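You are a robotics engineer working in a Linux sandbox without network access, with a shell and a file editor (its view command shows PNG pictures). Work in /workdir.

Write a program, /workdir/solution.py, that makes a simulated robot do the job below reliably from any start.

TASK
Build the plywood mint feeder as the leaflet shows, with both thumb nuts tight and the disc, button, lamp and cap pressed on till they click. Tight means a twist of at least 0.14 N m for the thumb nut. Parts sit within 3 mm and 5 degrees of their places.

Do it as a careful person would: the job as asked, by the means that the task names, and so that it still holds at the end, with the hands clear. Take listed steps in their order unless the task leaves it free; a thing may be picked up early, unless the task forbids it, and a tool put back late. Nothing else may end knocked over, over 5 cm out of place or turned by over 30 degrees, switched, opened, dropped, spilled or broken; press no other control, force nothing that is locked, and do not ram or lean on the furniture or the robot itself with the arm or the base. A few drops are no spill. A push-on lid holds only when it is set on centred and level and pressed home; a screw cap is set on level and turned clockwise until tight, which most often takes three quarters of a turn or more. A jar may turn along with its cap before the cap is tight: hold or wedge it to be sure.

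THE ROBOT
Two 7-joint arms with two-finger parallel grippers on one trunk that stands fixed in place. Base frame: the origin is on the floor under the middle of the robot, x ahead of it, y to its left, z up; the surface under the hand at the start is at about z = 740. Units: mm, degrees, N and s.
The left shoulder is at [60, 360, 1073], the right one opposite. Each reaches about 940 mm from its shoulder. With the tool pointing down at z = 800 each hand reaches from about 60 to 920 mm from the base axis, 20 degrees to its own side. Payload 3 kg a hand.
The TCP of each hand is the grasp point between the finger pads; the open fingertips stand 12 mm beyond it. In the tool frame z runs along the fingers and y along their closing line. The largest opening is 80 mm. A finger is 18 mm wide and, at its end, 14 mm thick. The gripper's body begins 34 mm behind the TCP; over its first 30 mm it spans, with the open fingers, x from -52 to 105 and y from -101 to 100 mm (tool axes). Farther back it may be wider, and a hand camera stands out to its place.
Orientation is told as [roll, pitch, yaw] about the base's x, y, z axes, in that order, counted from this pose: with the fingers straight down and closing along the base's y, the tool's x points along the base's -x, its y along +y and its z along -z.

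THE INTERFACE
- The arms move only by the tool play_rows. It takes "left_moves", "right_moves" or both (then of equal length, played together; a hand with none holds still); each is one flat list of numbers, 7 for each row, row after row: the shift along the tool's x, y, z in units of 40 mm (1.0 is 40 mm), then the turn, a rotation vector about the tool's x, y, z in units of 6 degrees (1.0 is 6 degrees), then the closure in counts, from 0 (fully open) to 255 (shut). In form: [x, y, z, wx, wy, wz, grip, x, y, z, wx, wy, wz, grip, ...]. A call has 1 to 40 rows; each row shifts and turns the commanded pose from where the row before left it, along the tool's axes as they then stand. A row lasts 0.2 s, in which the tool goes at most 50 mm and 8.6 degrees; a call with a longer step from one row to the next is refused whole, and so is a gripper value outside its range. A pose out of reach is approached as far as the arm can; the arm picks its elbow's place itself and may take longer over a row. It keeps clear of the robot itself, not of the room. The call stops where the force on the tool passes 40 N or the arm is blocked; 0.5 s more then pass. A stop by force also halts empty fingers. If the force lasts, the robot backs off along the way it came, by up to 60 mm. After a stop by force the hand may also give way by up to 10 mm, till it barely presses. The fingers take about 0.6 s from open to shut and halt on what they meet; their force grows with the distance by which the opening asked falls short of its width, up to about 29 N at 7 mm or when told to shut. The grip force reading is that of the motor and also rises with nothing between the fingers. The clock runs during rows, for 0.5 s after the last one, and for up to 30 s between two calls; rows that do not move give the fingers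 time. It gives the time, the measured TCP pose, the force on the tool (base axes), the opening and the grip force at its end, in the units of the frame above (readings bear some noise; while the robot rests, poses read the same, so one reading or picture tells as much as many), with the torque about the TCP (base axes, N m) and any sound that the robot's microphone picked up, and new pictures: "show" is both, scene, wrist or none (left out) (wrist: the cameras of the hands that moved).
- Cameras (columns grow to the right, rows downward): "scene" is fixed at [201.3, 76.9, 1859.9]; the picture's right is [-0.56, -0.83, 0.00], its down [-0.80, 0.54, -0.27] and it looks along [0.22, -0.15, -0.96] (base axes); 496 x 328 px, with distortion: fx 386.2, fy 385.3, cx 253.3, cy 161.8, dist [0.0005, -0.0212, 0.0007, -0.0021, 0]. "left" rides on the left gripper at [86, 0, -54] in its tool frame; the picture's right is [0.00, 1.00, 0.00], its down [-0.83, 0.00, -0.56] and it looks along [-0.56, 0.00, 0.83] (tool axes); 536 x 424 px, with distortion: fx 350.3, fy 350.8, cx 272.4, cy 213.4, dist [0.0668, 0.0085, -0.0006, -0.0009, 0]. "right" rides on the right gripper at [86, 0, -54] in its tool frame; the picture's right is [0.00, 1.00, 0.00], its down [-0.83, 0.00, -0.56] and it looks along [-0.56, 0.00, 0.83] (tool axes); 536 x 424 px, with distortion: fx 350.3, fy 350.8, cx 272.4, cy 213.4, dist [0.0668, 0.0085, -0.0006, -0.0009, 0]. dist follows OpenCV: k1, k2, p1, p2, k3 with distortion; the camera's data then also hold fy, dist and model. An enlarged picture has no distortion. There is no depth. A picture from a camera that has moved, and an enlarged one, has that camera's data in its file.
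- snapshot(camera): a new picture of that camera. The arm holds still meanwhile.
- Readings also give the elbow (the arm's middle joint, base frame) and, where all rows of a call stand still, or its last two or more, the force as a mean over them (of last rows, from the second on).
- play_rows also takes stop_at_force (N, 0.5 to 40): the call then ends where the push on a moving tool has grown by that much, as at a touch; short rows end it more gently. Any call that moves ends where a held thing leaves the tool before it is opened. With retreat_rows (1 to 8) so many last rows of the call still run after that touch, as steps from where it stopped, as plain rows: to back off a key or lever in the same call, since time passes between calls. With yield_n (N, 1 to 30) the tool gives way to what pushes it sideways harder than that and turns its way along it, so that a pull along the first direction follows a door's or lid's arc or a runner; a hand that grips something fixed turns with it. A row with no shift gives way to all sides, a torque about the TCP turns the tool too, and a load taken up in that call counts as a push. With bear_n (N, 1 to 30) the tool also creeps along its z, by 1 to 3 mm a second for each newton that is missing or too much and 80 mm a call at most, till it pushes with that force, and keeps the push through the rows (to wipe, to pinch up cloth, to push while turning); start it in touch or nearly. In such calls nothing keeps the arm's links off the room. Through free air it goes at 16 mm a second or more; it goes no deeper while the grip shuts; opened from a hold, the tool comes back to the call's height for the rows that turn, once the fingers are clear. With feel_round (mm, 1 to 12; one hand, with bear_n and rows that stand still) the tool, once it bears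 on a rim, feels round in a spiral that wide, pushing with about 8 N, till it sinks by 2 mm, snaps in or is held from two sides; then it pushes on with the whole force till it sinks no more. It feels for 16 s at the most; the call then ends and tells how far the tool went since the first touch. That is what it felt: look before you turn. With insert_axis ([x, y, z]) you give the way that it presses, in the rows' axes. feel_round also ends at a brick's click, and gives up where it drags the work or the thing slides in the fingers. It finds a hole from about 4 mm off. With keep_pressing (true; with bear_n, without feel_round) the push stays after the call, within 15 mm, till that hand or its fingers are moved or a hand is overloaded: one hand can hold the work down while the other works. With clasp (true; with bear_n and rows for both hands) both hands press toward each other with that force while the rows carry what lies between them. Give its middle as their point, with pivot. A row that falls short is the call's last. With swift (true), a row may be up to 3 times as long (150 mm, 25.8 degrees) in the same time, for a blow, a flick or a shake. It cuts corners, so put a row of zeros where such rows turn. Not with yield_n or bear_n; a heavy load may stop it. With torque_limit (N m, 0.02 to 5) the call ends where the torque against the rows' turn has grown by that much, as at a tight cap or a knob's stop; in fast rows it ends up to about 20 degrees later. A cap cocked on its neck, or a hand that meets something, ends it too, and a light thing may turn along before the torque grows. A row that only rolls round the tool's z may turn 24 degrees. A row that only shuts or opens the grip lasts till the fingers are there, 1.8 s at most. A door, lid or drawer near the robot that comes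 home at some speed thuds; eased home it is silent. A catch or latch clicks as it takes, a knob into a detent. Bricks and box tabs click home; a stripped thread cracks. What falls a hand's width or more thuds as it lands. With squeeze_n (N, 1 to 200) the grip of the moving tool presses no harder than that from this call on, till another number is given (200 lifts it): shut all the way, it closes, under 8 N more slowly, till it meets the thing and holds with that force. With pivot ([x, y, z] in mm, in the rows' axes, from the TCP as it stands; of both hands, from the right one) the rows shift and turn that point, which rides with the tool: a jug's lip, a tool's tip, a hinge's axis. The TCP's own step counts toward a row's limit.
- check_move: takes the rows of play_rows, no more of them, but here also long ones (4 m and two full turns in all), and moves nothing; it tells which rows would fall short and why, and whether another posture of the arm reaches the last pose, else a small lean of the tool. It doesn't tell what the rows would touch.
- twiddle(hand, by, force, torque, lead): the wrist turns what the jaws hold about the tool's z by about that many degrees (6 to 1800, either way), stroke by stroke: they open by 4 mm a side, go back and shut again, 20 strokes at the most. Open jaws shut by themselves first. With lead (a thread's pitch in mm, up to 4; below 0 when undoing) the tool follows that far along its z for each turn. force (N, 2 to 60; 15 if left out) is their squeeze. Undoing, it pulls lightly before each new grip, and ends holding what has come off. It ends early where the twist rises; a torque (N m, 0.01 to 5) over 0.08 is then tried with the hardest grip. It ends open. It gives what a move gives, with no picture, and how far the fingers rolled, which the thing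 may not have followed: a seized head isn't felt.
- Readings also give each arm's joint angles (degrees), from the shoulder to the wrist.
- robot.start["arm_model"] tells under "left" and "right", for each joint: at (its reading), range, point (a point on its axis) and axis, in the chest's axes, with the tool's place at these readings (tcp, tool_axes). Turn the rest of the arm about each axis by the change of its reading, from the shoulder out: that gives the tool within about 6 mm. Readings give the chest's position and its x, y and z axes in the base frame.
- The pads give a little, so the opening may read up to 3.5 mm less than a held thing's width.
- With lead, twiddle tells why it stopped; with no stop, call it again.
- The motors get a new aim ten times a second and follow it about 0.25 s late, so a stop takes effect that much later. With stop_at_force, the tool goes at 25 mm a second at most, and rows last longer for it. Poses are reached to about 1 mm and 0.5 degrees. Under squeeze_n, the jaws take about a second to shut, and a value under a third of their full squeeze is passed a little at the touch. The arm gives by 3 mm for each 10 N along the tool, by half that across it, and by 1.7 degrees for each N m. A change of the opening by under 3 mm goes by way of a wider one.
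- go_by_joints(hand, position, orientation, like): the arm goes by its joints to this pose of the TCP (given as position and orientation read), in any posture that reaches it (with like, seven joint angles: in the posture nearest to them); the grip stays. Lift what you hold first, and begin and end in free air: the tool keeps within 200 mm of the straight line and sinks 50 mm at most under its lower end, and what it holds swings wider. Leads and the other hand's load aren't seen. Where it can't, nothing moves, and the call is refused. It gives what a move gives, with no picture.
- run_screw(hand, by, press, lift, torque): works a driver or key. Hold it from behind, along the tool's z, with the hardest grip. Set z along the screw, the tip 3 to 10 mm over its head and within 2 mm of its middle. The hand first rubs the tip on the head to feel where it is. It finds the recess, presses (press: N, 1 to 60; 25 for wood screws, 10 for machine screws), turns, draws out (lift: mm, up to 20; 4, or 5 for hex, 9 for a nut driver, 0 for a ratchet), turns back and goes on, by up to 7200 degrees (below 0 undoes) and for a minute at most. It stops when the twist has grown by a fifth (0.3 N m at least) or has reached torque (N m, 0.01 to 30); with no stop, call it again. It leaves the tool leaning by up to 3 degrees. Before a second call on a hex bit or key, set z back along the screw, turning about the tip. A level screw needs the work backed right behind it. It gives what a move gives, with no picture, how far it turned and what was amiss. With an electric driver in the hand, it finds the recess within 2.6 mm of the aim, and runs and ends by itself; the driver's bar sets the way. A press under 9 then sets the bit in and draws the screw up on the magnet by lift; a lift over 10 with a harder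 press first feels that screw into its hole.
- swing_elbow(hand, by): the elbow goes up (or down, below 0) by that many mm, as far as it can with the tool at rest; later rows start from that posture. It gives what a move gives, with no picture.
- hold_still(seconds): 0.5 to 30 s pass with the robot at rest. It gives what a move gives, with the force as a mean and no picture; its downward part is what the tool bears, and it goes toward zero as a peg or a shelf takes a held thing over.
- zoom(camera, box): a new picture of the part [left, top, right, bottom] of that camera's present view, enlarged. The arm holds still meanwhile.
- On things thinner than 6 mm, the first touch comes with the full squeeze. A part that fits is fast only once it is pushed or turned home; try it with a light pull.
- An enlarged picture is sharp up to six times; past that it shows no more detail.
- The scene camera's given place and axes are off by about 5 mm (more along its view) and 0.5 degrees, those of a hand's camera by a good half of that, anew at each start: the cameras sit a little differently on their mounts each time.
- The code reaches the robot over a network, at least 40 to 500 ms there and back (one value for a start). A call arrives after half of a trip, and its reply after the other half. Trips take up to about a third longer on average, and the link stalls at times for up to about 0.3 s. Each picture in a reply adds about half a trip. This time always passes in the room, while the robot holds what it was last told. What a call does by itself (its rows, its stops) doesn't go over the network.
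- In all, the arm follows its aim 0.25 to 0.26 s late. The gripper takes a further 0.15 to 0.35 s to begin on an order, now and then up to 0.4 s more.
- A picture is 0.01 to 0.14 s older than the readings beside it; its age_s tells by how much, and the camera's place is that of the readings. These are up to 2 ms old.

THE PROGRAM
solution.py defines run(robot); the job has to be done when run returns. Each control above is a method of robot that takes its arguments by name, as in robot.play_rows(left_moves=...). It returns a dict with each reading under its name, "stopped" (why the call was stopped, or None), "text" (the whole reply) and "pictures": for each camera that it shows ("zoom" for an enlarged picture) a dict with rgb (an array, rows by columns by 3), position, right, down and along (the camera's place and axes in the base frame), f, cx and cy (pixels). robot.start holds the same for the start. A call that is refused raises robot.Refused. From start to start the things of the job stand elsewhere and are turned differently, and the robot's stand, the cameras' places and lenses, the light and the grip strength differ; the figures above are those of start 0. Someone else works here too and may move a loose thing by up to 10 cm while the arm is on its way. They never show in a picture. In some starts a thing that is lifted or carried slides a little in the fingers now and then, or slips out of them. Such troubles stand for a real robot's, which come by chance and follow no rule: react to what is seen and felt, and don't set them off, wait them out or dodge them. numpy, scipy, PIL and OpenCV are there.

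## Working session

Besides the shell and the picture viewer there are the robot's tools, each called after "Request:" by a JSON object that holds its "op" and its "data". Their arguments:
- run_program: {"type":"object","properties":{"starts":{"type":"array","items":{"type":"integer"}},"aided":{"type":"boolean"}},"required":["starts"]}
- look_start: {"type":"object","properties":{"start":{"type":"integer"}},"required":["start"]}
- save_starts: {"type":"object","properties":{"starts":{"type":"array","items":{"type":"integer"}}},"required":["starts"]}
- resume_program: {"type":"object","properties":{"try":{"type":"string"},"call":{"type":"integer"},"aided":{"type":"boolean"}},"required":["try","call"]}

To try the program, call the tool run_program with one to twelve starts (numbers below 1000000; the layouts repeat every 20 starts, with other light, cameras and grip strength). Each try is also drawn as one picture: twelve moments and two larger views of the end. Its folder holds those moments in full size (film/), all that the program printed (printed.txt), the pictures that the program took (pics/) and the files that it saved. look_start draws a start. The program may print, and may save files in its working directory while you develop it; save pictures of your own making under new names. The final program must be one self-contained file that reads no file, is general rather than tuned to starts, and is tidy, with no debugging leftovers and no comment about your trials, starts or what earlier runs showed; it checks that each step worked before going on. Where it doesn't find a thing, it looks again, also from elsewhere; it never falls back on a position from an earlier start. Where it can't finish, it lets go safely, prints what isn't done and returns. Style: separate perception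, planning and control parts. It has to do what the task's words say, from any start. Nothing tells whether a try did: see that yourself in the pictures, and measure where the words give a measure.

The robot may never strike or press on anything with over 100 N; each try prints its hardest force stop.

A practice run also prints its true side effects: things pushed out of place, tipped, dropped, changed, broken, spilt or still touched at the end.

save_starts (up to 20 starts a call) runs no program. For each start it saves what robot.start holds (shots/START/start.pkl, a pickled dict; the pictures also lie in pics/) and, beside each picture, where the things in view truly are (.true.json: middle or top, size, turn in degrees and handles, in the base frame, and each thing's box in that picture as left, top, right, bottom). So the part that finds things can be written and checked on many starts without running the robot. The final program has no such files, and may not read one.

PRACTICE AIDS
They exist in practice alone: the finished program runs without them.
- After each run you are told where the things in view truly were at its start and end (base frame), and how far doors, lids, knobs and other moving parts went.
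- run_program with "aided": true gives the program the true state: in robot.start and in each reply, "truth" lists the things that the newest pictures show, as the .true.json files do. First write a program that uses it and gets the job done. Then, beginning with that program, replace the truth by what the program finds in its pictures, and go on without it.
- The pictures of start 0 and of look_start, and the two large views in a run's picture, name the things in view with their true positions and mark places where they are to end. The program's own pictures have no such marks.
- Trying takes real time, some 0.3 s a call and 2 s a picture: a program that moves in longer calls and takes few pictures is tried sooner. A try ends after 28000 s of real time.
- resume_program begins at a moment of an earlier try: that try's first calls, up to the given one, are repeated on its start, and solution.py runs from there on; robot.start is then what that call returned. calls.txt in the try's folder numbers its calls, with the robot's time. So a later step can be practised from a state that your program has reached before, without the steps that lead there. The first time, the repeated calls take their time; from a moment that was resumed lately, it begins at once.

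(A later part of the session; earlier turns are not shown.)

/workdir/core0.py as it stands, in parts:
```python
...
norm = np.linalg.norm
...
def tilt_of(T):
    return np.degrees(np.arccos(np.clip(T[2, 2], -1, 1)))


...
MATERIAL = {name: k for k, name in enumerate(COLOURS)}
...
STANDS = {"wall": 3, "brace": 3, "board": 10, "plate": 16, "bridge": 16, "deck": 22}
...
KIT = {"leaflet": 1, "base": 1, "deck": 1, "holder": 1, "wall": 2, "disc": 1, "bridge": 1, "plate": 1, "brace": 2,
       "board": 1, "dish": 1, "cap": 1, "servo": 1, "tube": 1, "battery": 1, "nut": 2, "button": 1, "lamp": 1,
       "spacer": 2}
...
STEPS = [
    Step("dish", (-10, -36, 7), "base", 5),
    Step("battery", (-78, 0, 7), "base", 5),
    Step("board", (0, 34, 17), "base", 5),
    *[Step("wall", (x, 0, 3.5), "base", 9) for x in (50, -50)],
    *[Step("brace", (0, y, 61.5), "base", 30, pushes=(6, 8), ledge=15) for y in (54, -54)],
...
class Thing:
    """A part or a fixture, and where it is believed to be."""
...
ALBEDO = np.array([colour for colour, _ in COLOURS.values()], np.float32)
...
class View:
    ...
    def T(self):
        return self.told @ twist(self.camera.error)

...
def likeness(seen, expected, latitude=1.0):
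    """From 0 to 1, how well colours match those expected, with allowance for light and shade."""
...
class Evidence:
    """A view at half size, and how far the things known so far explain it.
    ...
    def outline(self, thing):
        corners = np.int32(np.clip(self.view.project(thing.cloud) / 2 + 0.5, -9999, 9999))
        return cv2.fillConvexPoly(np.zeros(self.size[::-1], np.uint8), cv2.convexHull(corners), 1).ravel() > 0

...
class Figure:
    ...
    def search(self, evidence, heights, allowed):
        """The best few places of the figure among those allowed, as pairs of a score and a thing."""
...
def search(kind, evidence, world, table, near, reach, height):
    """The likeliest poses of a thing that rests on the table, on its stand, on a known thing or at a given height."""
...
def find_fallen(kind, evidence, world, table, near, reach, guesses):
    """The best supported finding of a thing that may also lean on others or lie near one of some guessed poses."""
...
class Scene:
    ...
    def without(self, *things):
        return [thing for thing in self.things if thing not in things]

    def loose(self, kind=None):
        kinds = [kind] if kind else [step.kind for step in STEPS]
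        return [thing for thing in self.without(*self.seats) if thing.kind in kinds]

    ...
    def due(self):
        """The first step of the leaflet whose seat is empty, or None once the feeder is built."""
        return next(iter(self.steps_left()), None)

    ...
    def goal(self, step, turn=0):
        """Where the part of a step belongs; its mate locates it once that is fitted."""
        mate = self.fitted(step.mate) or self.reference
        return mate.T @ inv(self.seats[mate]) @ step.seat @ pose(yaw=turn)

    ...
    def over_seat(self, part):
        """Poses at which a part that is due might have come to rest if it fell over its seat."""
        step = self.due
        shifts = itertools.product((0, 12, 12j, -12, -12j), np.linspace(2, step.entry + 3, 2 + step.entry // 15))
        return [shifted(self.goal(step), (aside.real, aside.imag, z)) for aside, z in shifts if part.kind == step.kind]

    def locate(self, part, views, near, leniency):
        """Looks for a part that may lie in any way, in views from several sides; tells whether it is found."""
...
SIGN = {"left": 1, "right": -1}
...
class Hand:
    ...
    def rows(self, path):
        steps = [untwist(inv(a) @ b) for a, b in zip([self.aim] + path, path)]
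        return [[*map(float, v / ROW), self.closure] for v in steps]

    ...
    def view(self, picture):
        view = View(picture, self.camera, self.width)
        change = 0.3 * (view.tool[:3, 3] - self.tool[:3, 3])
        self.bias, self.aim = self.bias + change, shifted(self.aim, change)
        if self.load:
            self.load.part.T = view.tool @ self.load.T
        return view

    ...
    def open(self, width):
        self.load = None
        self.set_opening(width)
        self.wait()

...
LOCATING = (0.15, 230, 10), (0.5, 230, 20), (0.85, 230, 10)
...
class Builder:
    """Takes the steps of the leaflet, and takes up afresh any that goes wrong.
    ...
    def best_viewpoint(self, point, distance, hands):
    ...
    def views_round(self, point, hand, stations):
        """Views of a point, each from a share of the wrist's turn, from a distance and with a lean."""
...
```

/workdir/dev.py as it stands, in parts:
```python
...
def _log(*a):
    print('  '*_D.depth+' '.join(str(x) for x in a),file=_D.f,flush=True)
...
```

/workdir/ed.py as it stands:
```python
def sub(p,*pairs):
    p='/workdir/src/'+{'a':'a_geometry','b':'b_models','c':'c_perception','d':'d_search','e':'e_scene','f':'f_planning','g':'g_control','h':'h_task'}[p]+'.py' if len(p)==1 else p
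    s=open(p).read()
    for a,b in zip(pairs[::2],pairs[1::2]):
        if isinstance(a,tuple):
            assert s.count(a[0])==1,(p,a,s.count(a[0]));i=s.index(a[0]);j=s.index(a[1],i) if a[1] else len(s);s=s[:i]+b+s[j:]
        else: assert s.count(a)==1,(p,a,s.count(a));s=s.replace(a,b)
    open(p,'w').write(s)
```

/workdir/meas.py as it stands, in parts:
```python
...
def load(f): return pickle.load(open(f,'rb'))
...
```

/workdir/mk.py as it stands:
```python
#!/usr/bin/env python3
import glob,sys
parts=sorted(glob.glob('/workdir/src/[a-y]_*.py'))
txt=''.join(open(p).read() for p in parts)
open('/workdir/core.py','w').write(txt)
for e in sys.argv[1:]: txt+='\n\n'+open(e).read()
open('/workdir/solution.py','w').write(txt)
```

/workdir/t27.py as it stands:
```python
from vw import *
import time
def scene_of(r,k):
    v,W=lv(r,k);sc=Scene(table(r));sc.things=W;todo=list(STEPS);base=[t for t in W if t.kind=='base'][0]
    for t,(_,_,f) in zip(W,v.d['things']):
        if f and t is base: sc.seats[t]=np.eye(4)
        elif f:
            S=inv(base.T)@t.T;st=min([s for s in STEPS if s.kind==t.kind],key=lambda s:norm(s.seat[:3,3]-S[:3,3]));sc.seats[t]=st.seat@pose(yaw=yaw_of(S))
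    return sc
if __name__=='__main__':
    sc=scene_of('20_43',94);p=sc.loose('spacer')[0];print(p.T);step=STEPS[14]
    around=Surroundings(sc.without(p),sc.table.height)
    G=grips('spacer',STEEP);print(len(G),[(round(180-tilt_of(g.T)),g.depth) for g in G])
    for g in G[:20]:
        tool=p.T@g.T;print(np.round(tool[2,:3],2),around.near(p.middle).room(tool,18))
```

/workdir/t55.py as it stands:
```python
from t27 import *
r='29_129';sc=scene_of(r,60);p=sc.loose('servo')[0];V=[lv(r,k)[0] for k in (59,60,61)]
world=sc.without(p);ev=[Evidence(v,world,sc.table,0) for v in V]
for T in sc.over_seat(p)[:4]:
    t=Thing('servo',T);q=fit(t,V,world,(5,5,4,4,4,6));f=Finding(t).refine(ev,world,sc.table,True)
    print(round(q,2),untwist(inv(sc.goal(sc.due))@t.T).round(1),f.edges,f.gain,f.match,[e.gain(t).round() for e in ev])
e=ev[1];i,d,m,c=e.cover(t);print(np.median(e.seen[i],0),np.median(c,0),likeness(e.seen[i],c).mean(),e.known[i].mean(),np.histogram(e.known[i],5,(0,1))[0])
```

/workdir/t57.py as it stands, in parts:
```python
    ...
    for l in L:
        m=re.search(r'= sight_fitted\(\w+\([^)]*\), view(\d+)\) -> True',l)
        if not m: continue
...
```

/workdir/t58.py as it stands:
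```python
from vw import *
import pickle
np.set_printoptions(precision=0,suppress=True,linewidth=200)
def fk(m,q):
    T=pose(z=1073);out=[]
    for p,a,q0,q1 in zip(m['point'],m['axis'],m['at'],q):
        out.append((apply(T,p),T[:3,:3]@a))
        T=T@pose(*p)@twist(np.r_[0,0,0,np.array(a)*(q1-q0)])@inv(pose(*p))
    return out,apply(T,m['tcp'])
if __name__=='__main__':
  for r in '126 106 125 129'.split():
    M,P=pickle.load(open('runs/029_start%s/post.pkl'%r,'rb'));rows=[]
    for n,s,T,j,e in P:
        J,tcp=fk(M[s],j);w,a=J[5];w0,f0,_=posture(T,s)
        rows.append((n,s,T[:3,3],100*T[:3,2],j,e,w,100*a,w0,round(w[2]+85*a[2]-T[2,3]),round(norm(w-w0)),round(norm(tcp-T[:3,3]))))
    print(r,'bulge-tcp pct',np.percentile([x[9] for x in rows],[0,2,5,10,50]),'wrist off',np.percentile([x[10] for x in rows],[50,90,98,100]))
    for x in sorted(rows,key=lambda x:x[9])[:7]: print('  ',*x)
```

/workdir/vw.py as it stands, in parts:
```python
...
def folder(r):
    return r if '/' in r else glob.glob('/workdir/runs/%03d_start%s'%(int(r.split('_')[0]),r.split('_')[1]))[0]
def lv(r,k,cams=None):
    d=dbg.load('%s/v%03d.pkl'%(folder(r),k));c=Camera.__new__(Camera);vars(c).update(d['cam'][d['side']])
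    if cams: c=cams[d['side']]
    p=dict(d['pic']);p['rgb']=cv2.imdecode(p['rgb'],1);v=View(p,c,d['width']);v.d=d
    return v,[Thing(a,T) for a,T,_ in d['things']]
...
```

```bash
cd /workdir && cat > t60.py <<'E'
# regression of locate on logged triples
from t27 import *
import re
half=int(sys.argv[1])
logs=sorted(glob.glob('runs/02[1-9]*/log.txt'))
for f in logs[half::2]:
    r=os.path.dirname(f);L=open(f).read().split('\n')
    for i in [i for i,l in enumerate(L) if '= locate(' in l]:
        m=[re.search(r'sight_feeder\(view(\d+)',l) for l in L[max(0,i-6):i]];m=[x for x in m if x]
        if not m or '[3], [' not in L[i]: continue
        k=int(m[-1].group(1));kind=re.search(r'locate\((\w+)',L[i]).group(1)
        g=re.search(r'\[3\], \[([^]]*)\], ([\d.]+)',L[i])
        if not g: continue
        near=np.array(g.group(1).split(),float);len_=float(g.group(2))
        sc=scene_of(r,k+2);V=[lv(r,k+j)[0] for j in range(3)]
        was=np.array(re.search(r'locate\(\w+\((\S+ \S+ \S+)',L[i]).group(1).split(),float)
        res=np.array(re.search(r'-> \w+ \((\S+ \S+ \S+)',L[i]).group(1).split(),float)
        c=[t for t in sc.loose(kind)]
        c=[t for t in c if min(norm(t.T[:3,3]-res),norm(t.middle-near))<45] or ([t for t in c] if len(c)==KIT[kind]-sum(t.kind==kind for t in sc.seats) and len(c)==1 else [])
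        p=c[0] if c else Thing(kind,np.eye(4))
        ok=sc.locate(p,V,near,len_);old='True' in L[i].split('->')[1][:7]
        print(r[5:],k,kind,len_,'old',old,res if old else '','new',ok,(p.T[:3,3].round(1),round(tilt_of(p.T))) if ok else '','SAME' if ok==old and (not ok or norm(p.T[:3,3]-res)<3) else 'DIFF',flush=True)
E
(python3 t60.py 0 > o1.txt 2>&1 &) ; timeout 570 python3 t60.py 1 > o2.txt 2>&1; sleep 5; cat o1.txt o2.txt | cut -c1-170
```

```text
022_start60 24 cap 60.0 old True [643.2 -52.4 739.9] new True (array([643.2, -52.4, 739.9]), 0) SAME
022_start60 31 dish 60.0 old True [613.7  -8.4 739.9] new True (array([613.7,  -8.4, 739.9]), 0) SAME
022_start60 48 wall 60.0 old True [371.4 174.3 743.6] new True (array([371.4, 173.6, 743.9]), 10) SAME
022_start60 69 plate 60.0 old True [503.4 248.7 739.9] new True (array([503.4, 248.7, 739.9]), 0) SAME
022_start60 89 button 60.0 old True [ 634.9 -431.7  739.9] new True (array([ 634.9, -431.7,  739.9]), 0) SAME
022_start60 191 nut 60.0 old True [ 528.2 -187.8  739.9] new True (array([ 528.3, -188. ,  739.9]), 0) SAME
022_start70 27 dish 60.0 old True [765.2  50.2 740. ] new True (array([765.3,  50.1, 740. ]), 0) SAME
022_start70 42 board 60.0 old True [645.7 161.  750. ] new True (array([645.7, 161. , 750. ]), 0) SAME
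022_start70 59 brace 60.0 old True [493.6 297.6 752. ] new True (array([531.8, 304.9, 743. ]), 0) DIFF
022_start70 80 deck 60.0 old True [625.7 -23.5 838. ] new True (array([625.7, -23.5, 838. ]), 0) SAME
022_start70 179 nut 60.0 old True [ 776.1 -233.5  740. ] new True (array([ 776.1, -233.5,  740. ]), 0) SAME
025_start48 39 wall 0.0 old True [370.6 124.8 743. ] new True (array([370.6, 124.8, 743. ]), 0) SAME
025_start48 99 nut 0.0 old True [ 525.6 -583.5  740. ] new True (array([ 525.6, -583.6,  740. ]), 0) SAME
025_start48 108 nut 0.0 old True [ 410.  -616.6  740. ] new True (array([ 410.1, -616.7,  754. ]), 180) DIFF
025_start51 32 board 0.0 old True [463.2 -99.  762.5] new True (array([463.2, -99. , 762.5]), 0) SAME
025_start51 53 brace 0.0 old True [316.1 198.6 751.9] new True (array([316.1, 198.6, 751.9]), 0) SAME
025_start87 23 nut 0.0 old True [ 434.4 -151.1  740. ] new True (array([ 434.3, -151.3,  740. ]), 0) SAME
026_start89 45 brace 0.0 old True [466.  313.1 741. ] new True (array([466. , 313.1, 741. ]), 0) SAME
022_start63 28 battery 60.0 old True [588.4 186.2 739.7] new True (array([588.4, 186.2, 739.7]), 0) SAME
022_start63 50 brace 60.0 old True [538.9  53.7 754.1] new True (array([567.1,  74.5, 754. ]), 90) DIFF
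022_start63 71 servo 60.0 old True [ 742.5 -326.9  749.5] new True (array([ 742.5, -326.9,  749.5]), 90) SAME
022_start63 78 lamp 60.0 old True [ 679.8 -365.7  747.9] new True (array([ 679.9, -365.7,  747.9]), 85) SAME
022_start63 101 bridge 60.0 old True [509.3 247.9 755.7] new False  DIFF
022_start63 121 tube 60.0 old True [ 599.1 -189.1  759.5] new True (array([ 599.1, -189.1,  759.5]), 94) SAME
022_start73 38 wall 60.0 old True [441.5  48.8 743.3] new True (array([441.5,  48.8, 743.2]), 69) SAME
022_start73 43 wall 60.0 old True [419.8 125.6 742.8] new True (array([419.8, 125.6, 743.1]), 9) SAME
022_start73 57 brace 60.0 old True [535.   72.9 753. ] new True (array([535.2,  73.2, 753.6]), 90) SAME
022_start73 95 disc 60.0 old True [636.8 106.4 739.3] new True (array([636.8, 106.4, 739.3]), 0) SAME
022_start73 104 spacer 60.0 old True [ 535.1 -229.7  739.3] new True (array([ 535.1, -229.7,  739.3]), 0) SAME
022_start73 121 nut 60.0 old True [ 605.3 -528.4  739.3] new True (array([ 605.3, -528.3,  739.3]), 0) SAME
022_start73 130 nut 60.0 old True [ 472.8 -437.5  739.3] new True (array([ 472.9, -437.5,  739.3]), 0) SAME
022_start73 139 tube 60.0 old True [357.   26.1 739.3] new True (array([357. ,  26.1, 739.3]), 0) SAME
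024_start56 45 brace 0.0 old True [464.8  94.3 752.2] new True (array([464.8,  94.3, 752.2]), 0) SAME
025_start49 79 spacer 0.0 old True [ 455.5 -371.7  740. ] new True (array([ 455.5, -371.6,  740. ]), 0) SAME
025_start57 60 wall 0.0 old False  new False  SAME
025_start57 102 wall 0.8 old False  new False  SAME
026_start85 93 spacer 0.0 old True [ 645.6 -169.6  746.4] new True (array([ 621.8, -162. ,  746.4]), 90) DIFF
026_start91 63 plate 0.0 old False  new False  SAME
026_start91 66 plate 0.0 old False  new False  SAME
026_start91 111 plate 0.8 old False  new False  SAME
027_start109 23 spacer 0.0 old True [ 471.7 -357.7  740. ] new True (array([ 471.7, -357.8,  740. ]), 0) SAME
027_start109 44 wall 0.0 old True [422.3 175.2 743. ] new True (array([422.3, 175.2, 743. ]), 0) SAME
027_start109 89 spacer 0.0 old True [ 504.5 -211.5  740. ] new True (array([ 504.5, -211.5,  740. ]), 0) SAME
027_start109 108 nut 0.0 old True [ 653.3 -160.   740. ] new True (array([ 653.3, -160. ,  740. ]), 0) SAME
027_start109 117 nut 0.0 old True [ 455.7 -116.   740. ] new True (array([ 455.7, -115.9,  740. ]), 0) SAME
027_start112 77 servo 0.0 old True [ 481.4 -221.6  770.1] new True (array([ 481.4, -221.6,  770.1]), 0) SAME
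027_start114 56 board 0.0 old True [655.4 214.6 747.8] new True (array([655.4, 214.7, 747.7]), 10) SAME
027_start114 73 brace 0.0 old True [501.7 393.8 752.3] new True (array([501.7, 393.8, 752.1]), 1) SAME
029_start129 59 servo 0.0 old False  new True (array([527.7,  26.5, 792.8]), 0) DIFF
```

```bash
cd /workdir && sed -e 's/len_=float(g.group(2))/len_=float(g.group(2));len_=0.0 if len_>1 else len_/' -e 's/for f in logs\[half::2\]:/for f in [f for f in logs if any(s in f for s in ("022_start70","025_start48","022_start63"))]:/' -e "s/        sc=scene_of(r,k+2);/        if k not in (59,108,50,101): continue\n        sc=scene_of(r,k+2);/" t60.py > t61.py && python3 t61.py 0; mkdir -p /tmp/old && cp core0.py /tmp/old/core.py && cp t61.py t27.py vw.py dbg.py /tmp/old/ && ln -sfn /workdir/runs /tmp/old/runs && cd /tmp/old && echo OLD && python3 t61.py 0; cd /workdir; python3 vw.py 25_48:108,109,110:nut
```

```text
022_start63 50 brace 0.0 old True [538.9  53.7 754.1] new True (array([538.9,  53.7, 754.1]), 90) SAME
022_start63 101 bridge 0.0 old True [509.3 247.9 755.7] new True (array([509.3, 247.8, 755.7]), 0) SAME
022_start70 59 brace 0.0 old True [493.6 297.6 752. ] new True (array([531.8, 304.9, 743. ]), 0) DIFF
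025_start48 108 nut 0.0 old True [ 410.  -616.6  740. ] new True (array([ 410.1, -616.7,  754. ]), 180) DIFF
OLD
022_start63 50 brace 0.0 old True [538.9  53.7 754.1] new True (array([538.9,  53.7, 754.2]), 90) SAME
022_start63 101 bridge 0.0 old True [509.3 247.9 755.7] new True (array([509.3, 247.8, 755.7]), 0) SAME
022_start70 59 brace 0.0 old True [493.6 297.6 752. ] new True (array([531.8, 304.9, 743. ]), 0) DIFF
025_start48 108 nut 0.0 old True [ 410.  -616.6  740. ] new True (array([ 410.1, -616.7,  754. ]), 180) DIFF
```

View /workdir/v/a.png

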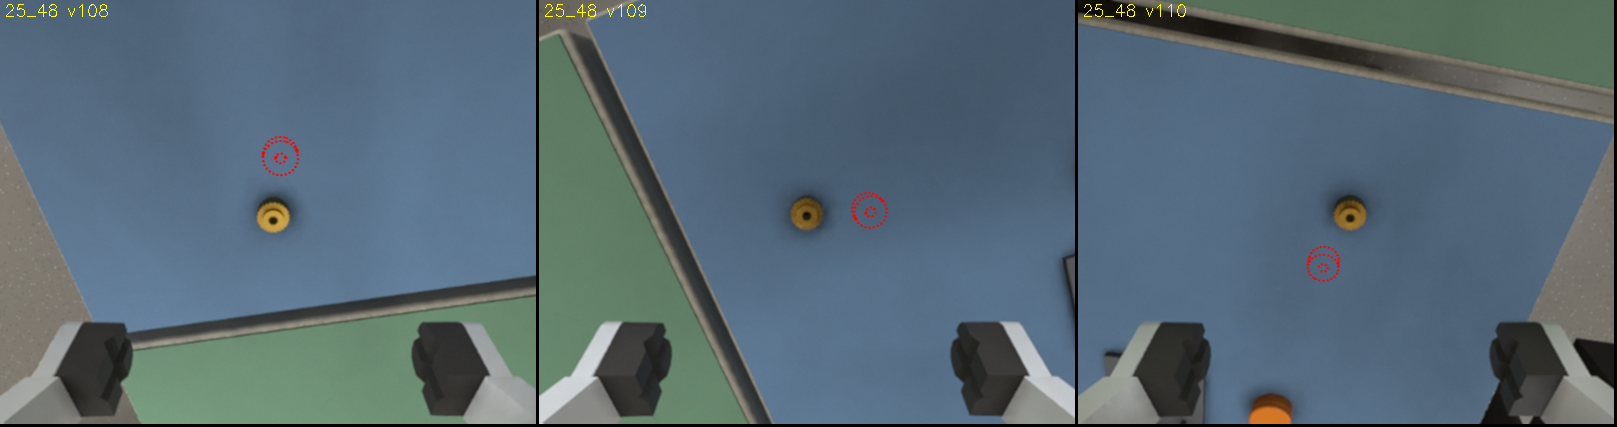

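```bash
cd /workdir && cat > t62.py <<'E'
from t27 import *
import re
for r in sys.argv[1:]:
    L=open(folder(r)+'/log.txt').read().split('\n');out=[]
    for l in L:
        m=re.search(r'= sight_fitted\(\w+\([^)]*\), view(\d+)\) -> True',l)
        if not m: continue
        k=int(m.group(1));sc=scene_of(r,k)
        if not sc.due or STEPS.index(sc.due)<4: continue
        kind=sc.due.kind;V=[lv(r,k)[0]];p=Thing(kind,np.eye(4));near=Thing(kind,sc.goal(sc.due)).middle
        ev=[Evidence(v,sc.things,sc.table,0) for v in V]
        f=find_fallen(kind,ev,sc.things,sc.table,near,60,sc.over_seat(p));out.append('%s %.2f'%(kind,f.match))
    print(r,' '.join(out),flush=True)
E
(python3 t62.py 27_101 27_104 27_105 > o1.txt 2>&1 &) ; timeout 570 python3 t62.py 27_111 27_112 27_113 > o2.txt 2>&1; sleep 8; cat o1.txt o2.txt
```

```text
27_101 wall 0.00 brace 0.00 brace 0.35 plate 0.00 servo 0.00 deck 0.00 button 0.00 lamp 0.00 disc 0.00 spacer 0.00 spacer 0.00 bridge 0.28 nut 0.00 nut 0.00 tube 0.00 cap 0.00
27_104 wall 0.00 brace 0.00 brace 0.16 plate 0.00 servo 0.00 deck 0.00 button 0.00 lamp 0.00 disc 0.00 spacer 0.00 spacer 0.00 bridge 0.00 nut 0.00 nut 0.00 tube 0.35 cap 0.00
27_105 wall 0.00 brace 0.25 brace 0.04 plate 0.00 servo 0.00 deck 0.00 button 0.00 lamp 0.00 disc 0.00 spacer 0.00 spacer 0.00 bridge 0.33 nut 0.00 nut 0.00 tube 0.00 cap 0.00
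27_111 wall 0.00 brace 0.00 brace 0.21 plate 0.00 servo 0.00 deck 0.00 button 0.00 lamp 0.00 disc 0.00 spacer 0.00 spacer 0.00 bridge 0.00 nut 0.00 nut 0.09 tube 0.00 cap 0.00
27_112 wall 0.00 brace 0.27 brace 0.13 plate 0.00 servo 0.00 deck 0.00 button 0.00 lamp 0.00 disc 0.00 spacer 0.00 spacer 0.00 bridge 0.00 nut 0.13 nut 0.00 tube 0.00 cap 0.00
27_113 wall 0.00 brace 0.00 brace 0.00 plate 0.00 servo 0.00 deck 0.00 button 0.00 lamp 0.00 disc 0.00 spacer 0.00 spacer 0.00 bridge 0.40 nut 0.00 nut 0.00 tube 0.00 cap 0.00
```

```bash
cd /tmp/old && cp /workdir/t62.py . && sed -i "s/STEPS.index(sc.due)<4/sc.due.kind not in ('brace','bridge','tube')/" t62.py && (python3 t62.py 27_101 27_104 27_105 > o1.txt 2>&1 &) ; cd /tmp/old; timeout 570 python3 t62.py 27_111 27_112 27_113 > o2.txt 2>&1; sleep 8; cat o1.txt o2.txt
```

```text
27_101 brace 0.00 brace 0.02 bridge 0.00 tube 0.00
27_104 brace 0.00 brace 0.13 bridge 0.00 tube 0.36
27_105 brace 0.19 brace 0.00 bridge 0.00 tube 0.00
27_111 brace 0.00 brace 0.18 bridge 0.00 tube 0.00
27_112 brace 0.27 brace 0.14 bridge 0.00 tube 0.00
27_113 brace 0.00 brace 0.00 bridge 0.00 tube 0.00
```

```bash
cd /workdir && python3 - <<'E'
from ed import sub
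sub('d','''        backdrop = ~np.isin(owner, [k for k, thing in enumerate(things) if thing.kind in KIT])
        for thing in things:
            if thing.kind in STANDS:
                self.excused[self.outline(thing) & backdrop] = self.THROUGH
''','',
'''        self.known = np.zeros(len(self.pixels), np.float32)
''','''        # A colour other than plywood's is not excused where a known part should show.
        foreign = np.isin(owner, [k for k, thing in enumerate(things) if thing.kind in KIT])
        for name in ("wood", "cut"):
            foreign[foreign] = likeness(self.seen[foreign], ALBEDO[MATERIAL[name]]) < 0.3
        for k, thing in enumerate(things):
            if thing.kind in STANDS:
                self.excused[self.outline(thing) & (owner != k) & ~foreign] = self.THROUGH
        self.known = np.zeros(len(self.pixels), np.float32)
''')
E
python3 mk.py; python3 t55.py; (python3 t62.py 27_101 27_104 27_105 > o1.txt 2>&1 &) ; timeout 520 python3 t62.py 27_111 27_112 27_113 > o2.txt 2>&1; sleep 8; cat o1.txt o2.txt
```

```text
0.8 [ 0.3 -0.8 -0.2 -0.4  0.2  0.2] 0.7996007953890399 718.9487803576811 0.7996007953890399 [array([252., 774.]), array([278., 695.]), array([189., 786.])]
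0.81 [ 0.2 -0.8 -0.2 -0.3  0.2  0.2] 0.8154856070817318 719.485033026668 0.8154856070817318 [array([253., 772.]), array([277., 694.]), array([190., 786.])]
0.19 [-7.8 -0.8 21.6  2.2  6.5  2.7] 0.22802537280295734 -627.859252411133 0.0 [array([-234., 1155.]), array([-24., 844.]), array([-369., 1213.])]
0.78 [ 0.5 -0.8 -0.2 -0.3 -0.   0.2] 0.7997712653990063 717.633923264273 0.7997712653990063 [array([252., 776.]), array([278., 695.]), array([188., 789.])]
[43.19 51.99 89.94] [47. 56. 97.] 0.8029495082982906 0.403231 [  0 505   0   0 190]
27_101 wall 0.00 brace 0.00 brace 0.06 plate 0.00 servo 0.00 deck 0.00 button 0.00 lamp 0.00 disc 0.00 spacer 0.00 spacer 0.00 bridge 0.00 nut 0.00 nut 0.00 tube 0.00 cap 0.00
27_104 wall 0.00 brace 0.00 brace 0.13 plate 0.00 servo 0.00 deck 0.00 button 0.00 lamp 0.00 disc 0.00 spacer 0.00 spacer 0.00 bridge 0.00 nut 0.00 nut 0.00 tube 0.00 cap 0.00
27_105 wall 0.00 brace 0.19 brace 0.10 plate 0.00 servo 0.00 deck 0.00 button 0.00 lamp 0.00 disc 0.00 spacer 0.00 spacer 0.00 bridge 0.00 nut 0.00 nut 0.00 tube 0.00 cap 0.00
27_111 wall 0.00 brace 0.00 brace 0.23 plate 0.00 servo 0.00 deck 0.00 button 0.00 lamp 0.00 disc 0.00 spacer 0.00 spacer 0.00 bridge 0.00 nut 0.00 nut 0.00 tube 0.00 cap 0.00
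27_112 wall 0.00 brace 0.27 brace 0.14 plate 0.00 servo 0.00 deck 0.00 button 0.00 lamp 0.00 disc 0.00 spacer 0.00 spacer 0.00 bridge 0.00 nut 0.00 nut 0.00 tube 0.00 cap 0.00
27_113 wall 0.00 brace 0.00 brace 0.07 plate 0.00 servo 0.00 deck 0.00 button 0.00 lamp 0.00 disc 0.00 spacer 0.00 spacer 0.00 bridge 0.00 nut 0.00 nut 0.00 tube 0.00 cap 0.00
```

```bash
cd /workdir && cat > t63.py <<'E'
from t27 import *
import re
for r in sys.argv[1:]:
    L=open(folder(r)+'/log.txt').read().split('\n');out=[]
    for l in L:
        m=re.search(r'= sight_fitted\((\w+)\((\S+ \S+ \S+)[^)]*\), view(\d+)\) -> True',l)
        if not m: continue
        k=int(m.group(3));sc=scene_of(r,k);kind=m.group(1);at=np.array(m.group(2).split(),float)
        p=min([t for t in sc.seats if t.kind==kind],key=lambda t:norm(t.T[:3,3]-at));T0=p.T.copy();del sc.seats[p]
        if sc.due.kind!=kind: continue
        V=[lv(r,k)[0]];near=p.middle;world=sc.without(p)
        ev=[Evidence(v,world,sc.table,0) for v in V]
        f=find_fallen(kind,ev,world,sc.table,near,60,sc.over_seat(p));out.append('%s %.2f%s'%(kind,f.match,'' if norm(f.thing.middle-near)<3 else '(off %.0f)'%norm(f.thing.middle-near)))
    print(r,' '.join(out),flush=True)
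E
(python3 t63.py 27_101 27_104 > o1.txt 2>&1 &) ; timeout 560 python3 t63.py 27_111 27_113 > o2.txt 2>&1; sleep 10; cat o1.txt o2.txt
```

```text
27_101 dish 0.60 battery 0.82 board 0.23(off 42) wall 0.91 wall 0.95 brace 0.86 brace 0.78 plate 0.93 servo 0.87 deck 0.95 button 0.37(off 31) lamp 0.80(off 18) disc 0.92 spacer 0.00(off 958) spacer 0.00(off 1018) bridge 0.53 nut 0.91 nut 0.87(off 13) tube 0.74(off 32) cap 0.95
27_104 dish 0.66 battery 0.74 board 0.85 wall 0.95 wall 0.93 brace 0.92 brace 0.78 plate 0.94 servo 0.95 deck 0.92 button 0.48(off 29) lamp 0.32(off 22) disc 0.81 spacer 0.00(off 916) spacer 0.00(off 967) bridge 0.51 nut 0.91 nut 0.75(off 14) tube 0.81 cap 0.95
27_111 dish 0.64 battery 0.37 board 0.84 wall 0.94 wall 0.84 brace 0.85 brace 0.85 plate 0.95 servo 0.73 deck 0.94 button 0.69(off 48) lamp 0.70(off 28) disc 0.83 spacer 0.00(off 30) spacer 0.00(off 974) bridge 0.58 nut 0.61 nut 0.75 tube 0.71(off 32) cap 0.83
27_113 dish 0.81 battery 0.53 board 0.15(off 37) wall 0.95 wall 0.90 brace 0.82 brace 0.78 plate 0.93 servo 0.87 deck 0.94 button 0.28(off 77) lamp 0.28(off 28) disc 0.84 spacer 0.00(off 969) spacer 0.00(off 1029) bridge 0.88(off 49) nut 0.89 nut 0.70 tube 0.72(off 31) cap 0.94
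```

```bash
cd /workdir && cat > trip.py <<'E'
_asm=Builder.assemble
def _as2(b,way,step):
    _asm(b,way,step)
    try:
        hand,_=b.best_viewpoint(way.part.middle,230,b.hands.values())
        V=b.views_round(way.part.middle,hand,LOCATING)
        _log('TRIPLE',step.kind,*way.part.T[:3,3].round(1),*[v.k for v in V])
    except Setback as e: _log('no triple',e)
Builder.assemble=_as2
E
python3 mk.py dev.py trip.py && python3 -c "import solution"
```

```text
(no output)
```

Request:
{"op": "run_program", "data": {"starts": [126,129,132,137]}}

```text
start 126: the program ran to its end; ended at 1388 s after 592 calls; force stops 0; side effects: none; picture: runs/030_start126/film.png
truly, at the start (base frame, mm): feeder base middle [462.0, -38.0, 751.0], turned -79.0 degrees; side wall middle [370.0, 175.0, 790.0], turned -90.0 degrees; cross brace middle [338.0, 305.0, 758.0], turned -90.0 degrees; side wall middle [370.0, 125.0, 790.0], turned -90.0 degrees; servo plate middle [460.0, 305.0, 759.0], turned -90.0 degrees; controller board middle [494.0, 145.0, 756.0], turned -82.0 degrees; block battery middle [659.0, 314.0, 749.0], turned -93.0 degrees; catch dish middle [611.0, 52.0, 750.0], turned -167.0 degrees; hopper bridge middle [332.0, -40.0, 759.0], turned 0.0 degrees; feeder deck middle [385.0, -290.0, 785.0], turned -90.0 degrees; servo middle [712.0, -233.0, 766.0], turned -130.0 degrees; spacer middle [408.0, -444.0, 752.0], turned -21.0 degrees; spacer middle [650.0, -294.0, 752.0], turned -144.0 degrees; hopper tube middle [535.0, 277.0, 782.0], turned 170.0 degrees; start button middle [613.0, -168.0, 756.0], turned 171.0 degrees; pilot lamp middle [607.0, -352.0, 749.0], turned 91.0 degrees
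truly, at the end (base frame, mm): feeder base middle [462.0, -38.0, 751.0], turned -79.0 degrees; side wall middle [472.0, -86.0, 791.0], turned 101.0 degrees; side wall middle [452.0, 12.0, 791.0], turned -79.0 degrees; catch dish middle [425.0, -35.0, 757.0], turned -129.0 degrees; hopper bridge middle [467.0, -63.0, 866.0], turned -79.0 degrees; feeder deck middle [462.0, -37.0, 855.0], turned -79.0 degrees; hopper tube middle [466.0, -64.0, 887.0], turned -1.0 degrees; start button middle [454.0, -113.0, 836.0], turned 156.0 degrees; pilot lamp middle [497.0, -105.0, 836.0], turned -154.0 degrees; thumb nut middle [523.0, -52.0, 876.0], turned 101.0 degrees; thumb nut middle [411.0, -74.0, 876.0], turned -170.0 degrees; pocket disc middle [460.0, -28.0, 848.0], turned -79.0 degrees; hopper cap middle [466.0, -64.0, 928.0], turned 98.0 degrees
The feeder is built.
calls 592 clock 1388 real 1985 cpu 79

start 129: the program ran to its end; ended at 1477 s after 600 calls; force stops 0; side effects: none; picture: runs/030_start129/film.png
truly, at the start (base frame, mm): feeder base middle [529.0, 27.0, 751.0], turned -94.0 degrees; side wall middle [420.0, 225.0, 790.0], turned -90.0 degrees; cross brace middle [388.0, 355.0, 758.0], turned -90.0 degrees; side wall middle [420.0, 175.0, 790.0], turned -90.0 degrees; cross brace middle [432.0, 355.0, 758.0], turned -90.0 degrees; servo plate middle [510.0, 355.0, 759.0], turned -90.0 degrees; controller board middle [536.0, 196.0, 756.0], turned -87.0 degrees; block battery middle [710.0, 367.0, 749.0], turned -75.0 degrees; catch dish middle [673.0, 78.0, 750.0], turned -87.0 degrees; hopper bridge middle [382.0, 10.0, 759.0], turned 0.0 degrees; feeder deck middle [435.0, -240.0, 785.0], turned -90.0 degrees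; servo middle [553.0, -411.0, 750.0], turned 173.0 degrees; spacer middle [538.0, -157.0, 752.0], turned 45.0 degrees; spacer middle [425.0, -11.0, 752.0], turned 91.0 degrees; hopper tube middle [649.0, -87.0, 782.0], turned 15.0 degrees; start button middle [384.0, -100.0, 756.0], turned 31.0 degrees
truly, at the end (base frame, mm): feeder base middle [529.0, 27.0, 751.0], turned -94.0 degrees; side wall middle [526.0, -22.0, 791.0], turned -94.0 degrees; side wall middle [534.0, 77.0, 791.0], turned -95.0 degrees; controller board middle [563.0, 25.0, 763.0], turned -94.0 degrees; catch dish middle [495.0, 40.0, 757.0], turned -138.0 degrees; hopper bridge middle [527.0, 2.0, 866.0], turned 85.0 degrees; feeder deck middle [530.0, 27.0, 855.0], turned -94.0 degrees; spacer middle [470.0, 6.0, 850.0], turned 109.0 degrees; spacer middle [585.0, -3.0, 850.0], turned -146.0 degrees; hopper tube middle [528.0, 2.0, 887.0], turned -80.0 degrees; start button middle [502.0, -44.0, 836.0], turned 45.0 degrees; pilot lamp middle [546.0, -47.0, 836.0], turned 103.0 degrees; thumb nut middle [585.0, -3.0, 876.0], turned 33.0 degrees; thumb nut middle [471.0, 6.0, 876.0], turned -163.0 degrees; pocket disc middle [531.0, 37.0, 848.0], turned -94.0 degrees; hopper cap middle [528.0, 2.0, 928.0], turned 151.0 degrees
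Taking up the dish again: the spacer has left the right hand.
The feeder is built.
calls 600 clock 1477 real 2099 cpu 81

start 132: the program ran to its end; ended at 1262 s after 594 calls; force stops 0; side effects: none; picture: runs/030_start132/film.png
truly, at the start (base frame, mm): feeder base middle [418.0, -30.0, 751.0], turned -89.0 degrees; side wall middle [320.0, 175.0, 790.0], turned -90.0 degrees; cross brace middle [288.0, 305.0, 758.0], turned -90.0 degrees; side wall middle [320.0, 125.0, 790.0], turned -90.0 degrees; cross brace middle [332.0, 305.0, 758.0], turned -90.0 degrees; servo plate middle [410.0, 305.0, 759.0], turned -90.0 degrees; controller board middle [435.0, 152.0, 756.0], turned -90.0 degrees; block battery middle [365.0, 423.0, 749.0], turned -78.0 degrees; catch dish middle [578.0, -26.0, 750.0], turned -21.0 degrees; hopper bridge middle [282.0, -40.0, 759.0], turned 0.0 degrees; feeder deck middle [335.0, -290.0, 785.0], turned -90.0 degrees; servo middle [485.0, -240.0, 769.0], turned -90.0 degrees; spacer middle [450.0, -433.0, 752.0], turned -102.0 degrees; spacer middle [460.0, -517.0, 752.0], turned 9.0 degrees; hopper tube middle [580.0, -269.0, 782.0], turned -70.0 degrees; start button middle [552.0, -205.0, 756.0], turned -27.0 degrees
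truly, at the end (base frame, mm): feeder base middle [417.0, -30.0, 751.0], turned -89.0 degrees; side wall middle [416.0, 20.0, 791.0], turned -89.0 degrees; side wall middle [418.0, -80.0, 791.0], turned -89.0 degrees; hopper bridge middle [417.0, -55.0, 866.0], turned -89.0 degrees; feeder deck middle [417.0, -30.0, 855.0], turned -89.0 degrees; start button middle [396.0, -103.0, 836.0], turned 48.0 degrees; pilot lamp middle [440.0, -102.0, 836.0], turned -110.0 degrees; thumb nut middle [474.0, -55.0, 876.0], turned 20.0 degrees; pocket disc middle [417.0, -20.0, 848.0], turned -89.0 degrees; hopper cap middle [417.0, -55.0, 928.0], turned -79.0 degrees
Taking up the tube again: the tube has left the right hand.
The feeder is built.
calls 594 clock 1262 real 1871 cpu 71

start 137: the program ran to its end; ended at 1352 s after 585 calls; force stops 0; side effects: none; picture: runs/030_start137/film.png
truly, at the start (base frame, mm): feeder base middle [558.0, 122.0, 751.0], turned -84.0 degrees; side wall middle [470.0, 325.0, 790.0], turned -90.0 degrees; cross brace middle [438.0, 455.0, 758.0], turned -90.0 degrees; side wall middle [470.0, 275.0, 790.0], turned -90.0 degrees; cross brace middle [482.0, 455.0, 758.0], turned -90.0 degrees; servo plate middle [560.0, 455.0, 759.0], turned -90.0 degrees; controller board middle [769.0, 475.0, 746.0], turned 117.0 degrees; block battery middle [657.0, 444.0, 749.0], turned -92.0 degrees; catch dish middle [725.0, 181.0, 750.0], turned -92.0 degrees; hopper bridge middle [432.0, 110.0, 759.0], turned 0.0 degrees; feeder deck middle [485.0, -140.0, 785.0], turned -90.0 degrees; servo middle [635.0, -90.0, 769.0], turned -90.0 degrees; spacer middle [720.0, 2.0, 752.0], turned 140.0 degrees; spacer middle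 [747.0, -221.0, 752.0], turned -54.0 degrees; hopper tube middle [679.0, 93.0, 782.0], turned -81.0 degrees; start button middle [686.0, 43.0, 756.0], turned 81.0 degrees
truly, at the end (base frame, mm): feeder base middle [558.0, 122.0, 751.0], turned -84.0 degrees; side wall middle [554.0, 172.0, 791.0], turned 96.0 degrees; side wall middle [563.0, 73.0, 791.0], turned -84.0 degrees; catch dish middle [521.0, 129.0, 757.0], turned 171.0 degrees; hopper bridge middle [561.0, 96.0, 866.0], turned -84.0 degrees; feeder deck middle [558.0, 122.0, 855.0], turned -84.0 degrees; hopper tube middle [561.0, 96.0, 887.0], turned 76.0 degrees; start button middle [544.0, 47.0, 836.0], turned -9.0 degrees; pilot lamp middle [587.0, 52.0, 836.0], turned 49.0 degrees; thumb nut middle [618.0, 102.0, 876.0], turned 75.0 degrees; thumb nut middle [504.0, 91.0, 876.0], turned 135.0 degrees; pocket disc middle [558.0, 132.0, 848.0], turned -84.0 degrees; hopper cap middle [561.0, 96.0, 928.0], turned 176.0 degrees
Taking up the wall again: the wall has left the left hand.
The feeder is built.
calls 585 clock 1352 real 1946 cpu 74
```

```bash
cd /workdir && cat > t64.py <<'E'
from t27 import *
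import re
mode=sys.argv[1]
kinds=sys.argv[2].split(',')
for r in sys.argv[3:]:
    L=open(folder(r)+'/log.txt').read().split('\n');out=[]
    for l in L:
        if 'TRIPLE' not in l: continue
        w=l.split();kind=w[1];at=np.array(w[2:5],float);ks=list(map(int,w[5:]))
        if len(ks)<2: continue
        sc=scene_of(r,ks[-1]);V=[lv(r,k)[0] for k in ks]
        if mode=='pos':
            p=min([t for t in sc.seats if t.kind==kind],key=lambda t:norm(t.T[:3,3]-at));del sc.seats[p]
            near=p.middle;world=sc.without(p)
        else:
            if not sc.due: continue
            kind=sc.due.kind;p=Thing(kind,sc.goal(sc.due));near=p.middle;world=sc.things
        if sc.due.kind!=kind or kinds!=['all'] and kind not in kinds: continue
        ev=[Evidence(v,world,sc.table,0) for v in V]
        f=find_fallen(kind,ev,world,sc.table,near,60,sc.over_seat(p));out.append('%s %.2f%s'%(kind,f.match,'' if norm(f.thing.middle-near)<3 or not f.match else '(off %.0f)'%norm(f.thing.middle-near)))
    print(r,mode,' '.join(out),flush=True)
E
(python3 t64.py pos all 30_126 30_129 > o1.txt 2>&1 &) ; timeout 560 python3 t64.py pos all 30_132 30_137 > o2.txt 2>&1; sleep 10; cat o1.txt o2.txt
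```

```text
30_126 pos dish 0.79 battery 0.77 board 0.85 wall 0.72 wall 0.83 brace 0.87 brace 0.81 plate 0.86 servo 0.83 deck 0.90 button 0.53(off 40) lamp 0.56 disc 0.59 spacer 0.00 spacer 0.00 bridge 0.47 nut 0.82 nut 0.81 tube 0.65(off 31) cap 0.92
30_129 pos dish 0.81 battery 0.68 board 0.85 wall 0.80 wall 0.86 brace 0.82 brace 0.84 plate 0.85 servo 0.87 deck 0.91 button 0.33 lamp 0.66 disc 0.69 spacer 0.00 spacer 0.00 bridge 0.53 nut 0.81 nut 0.74 tube 0.55 cap 0.87
30_132 pos dish 0.70 battery 0.82 board 0.82 wall 0.83 wall 0.83 brace 0.89 brace 0.78 plate 0.79 servo 0.83 deck 0.87 button 0.53(off 38) lamp 0.66 disc 0.59 spacer 0.00 spacer 0.00 bridge 0.45 nut 0.84 nut 0.80 tube 0.51 cap 0.86
30_137 pos dish 0.72 battery 0.74 board 0.86 wall 0.75 wall 0.72 brace 0.90 brace 0.79 plate 0.88 servo 0.81 deck 0.90 button 0.34(off 24) lamp 0.60 disc 0.61 spacer 0.00 spacer 0.00 bridge 0.37 nut 0.86 nut 0.85 tube 0.59(off 31) cap 0.82
```

```bash
cd /workdir && cat > t65.py <<'E'
from t58 import *
for f in sorted(glob.glob('runs/%s_*/post.pkl'%sys.argv[1])):
    M,P=pickle.load(open(f,'rb'));rows=[]
    for n,s,T,j,e in P:
        J,tcp=fk(M[s],j);w,a=J[5];b=w-SIGN[s]*85*a
        rows.append((round(b[2]),n,s,b,100*T[:3,2],e))
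    print(f.split('/')[1],*min(rows,key=lambda x:x[0]))
E
python3 t65.py 030
```

```text
030_start126 955 75 left [536. 236. 955.] [  1.  26. -97.] [ 324.  344. 1265.]
030_start129 941 416 left [364. 146. 941.] [ 46. -19. -87.] [ 268.  250. 1303.]
030_start132 960 575 right [ 361. -318.  960.] [   0.   -0. -100.] [ 235. -384. 1346.]
030_start137 953 82 left [691. 360. 953.] [-12.  23. -97.] [ 365.  429. 1165.]
```

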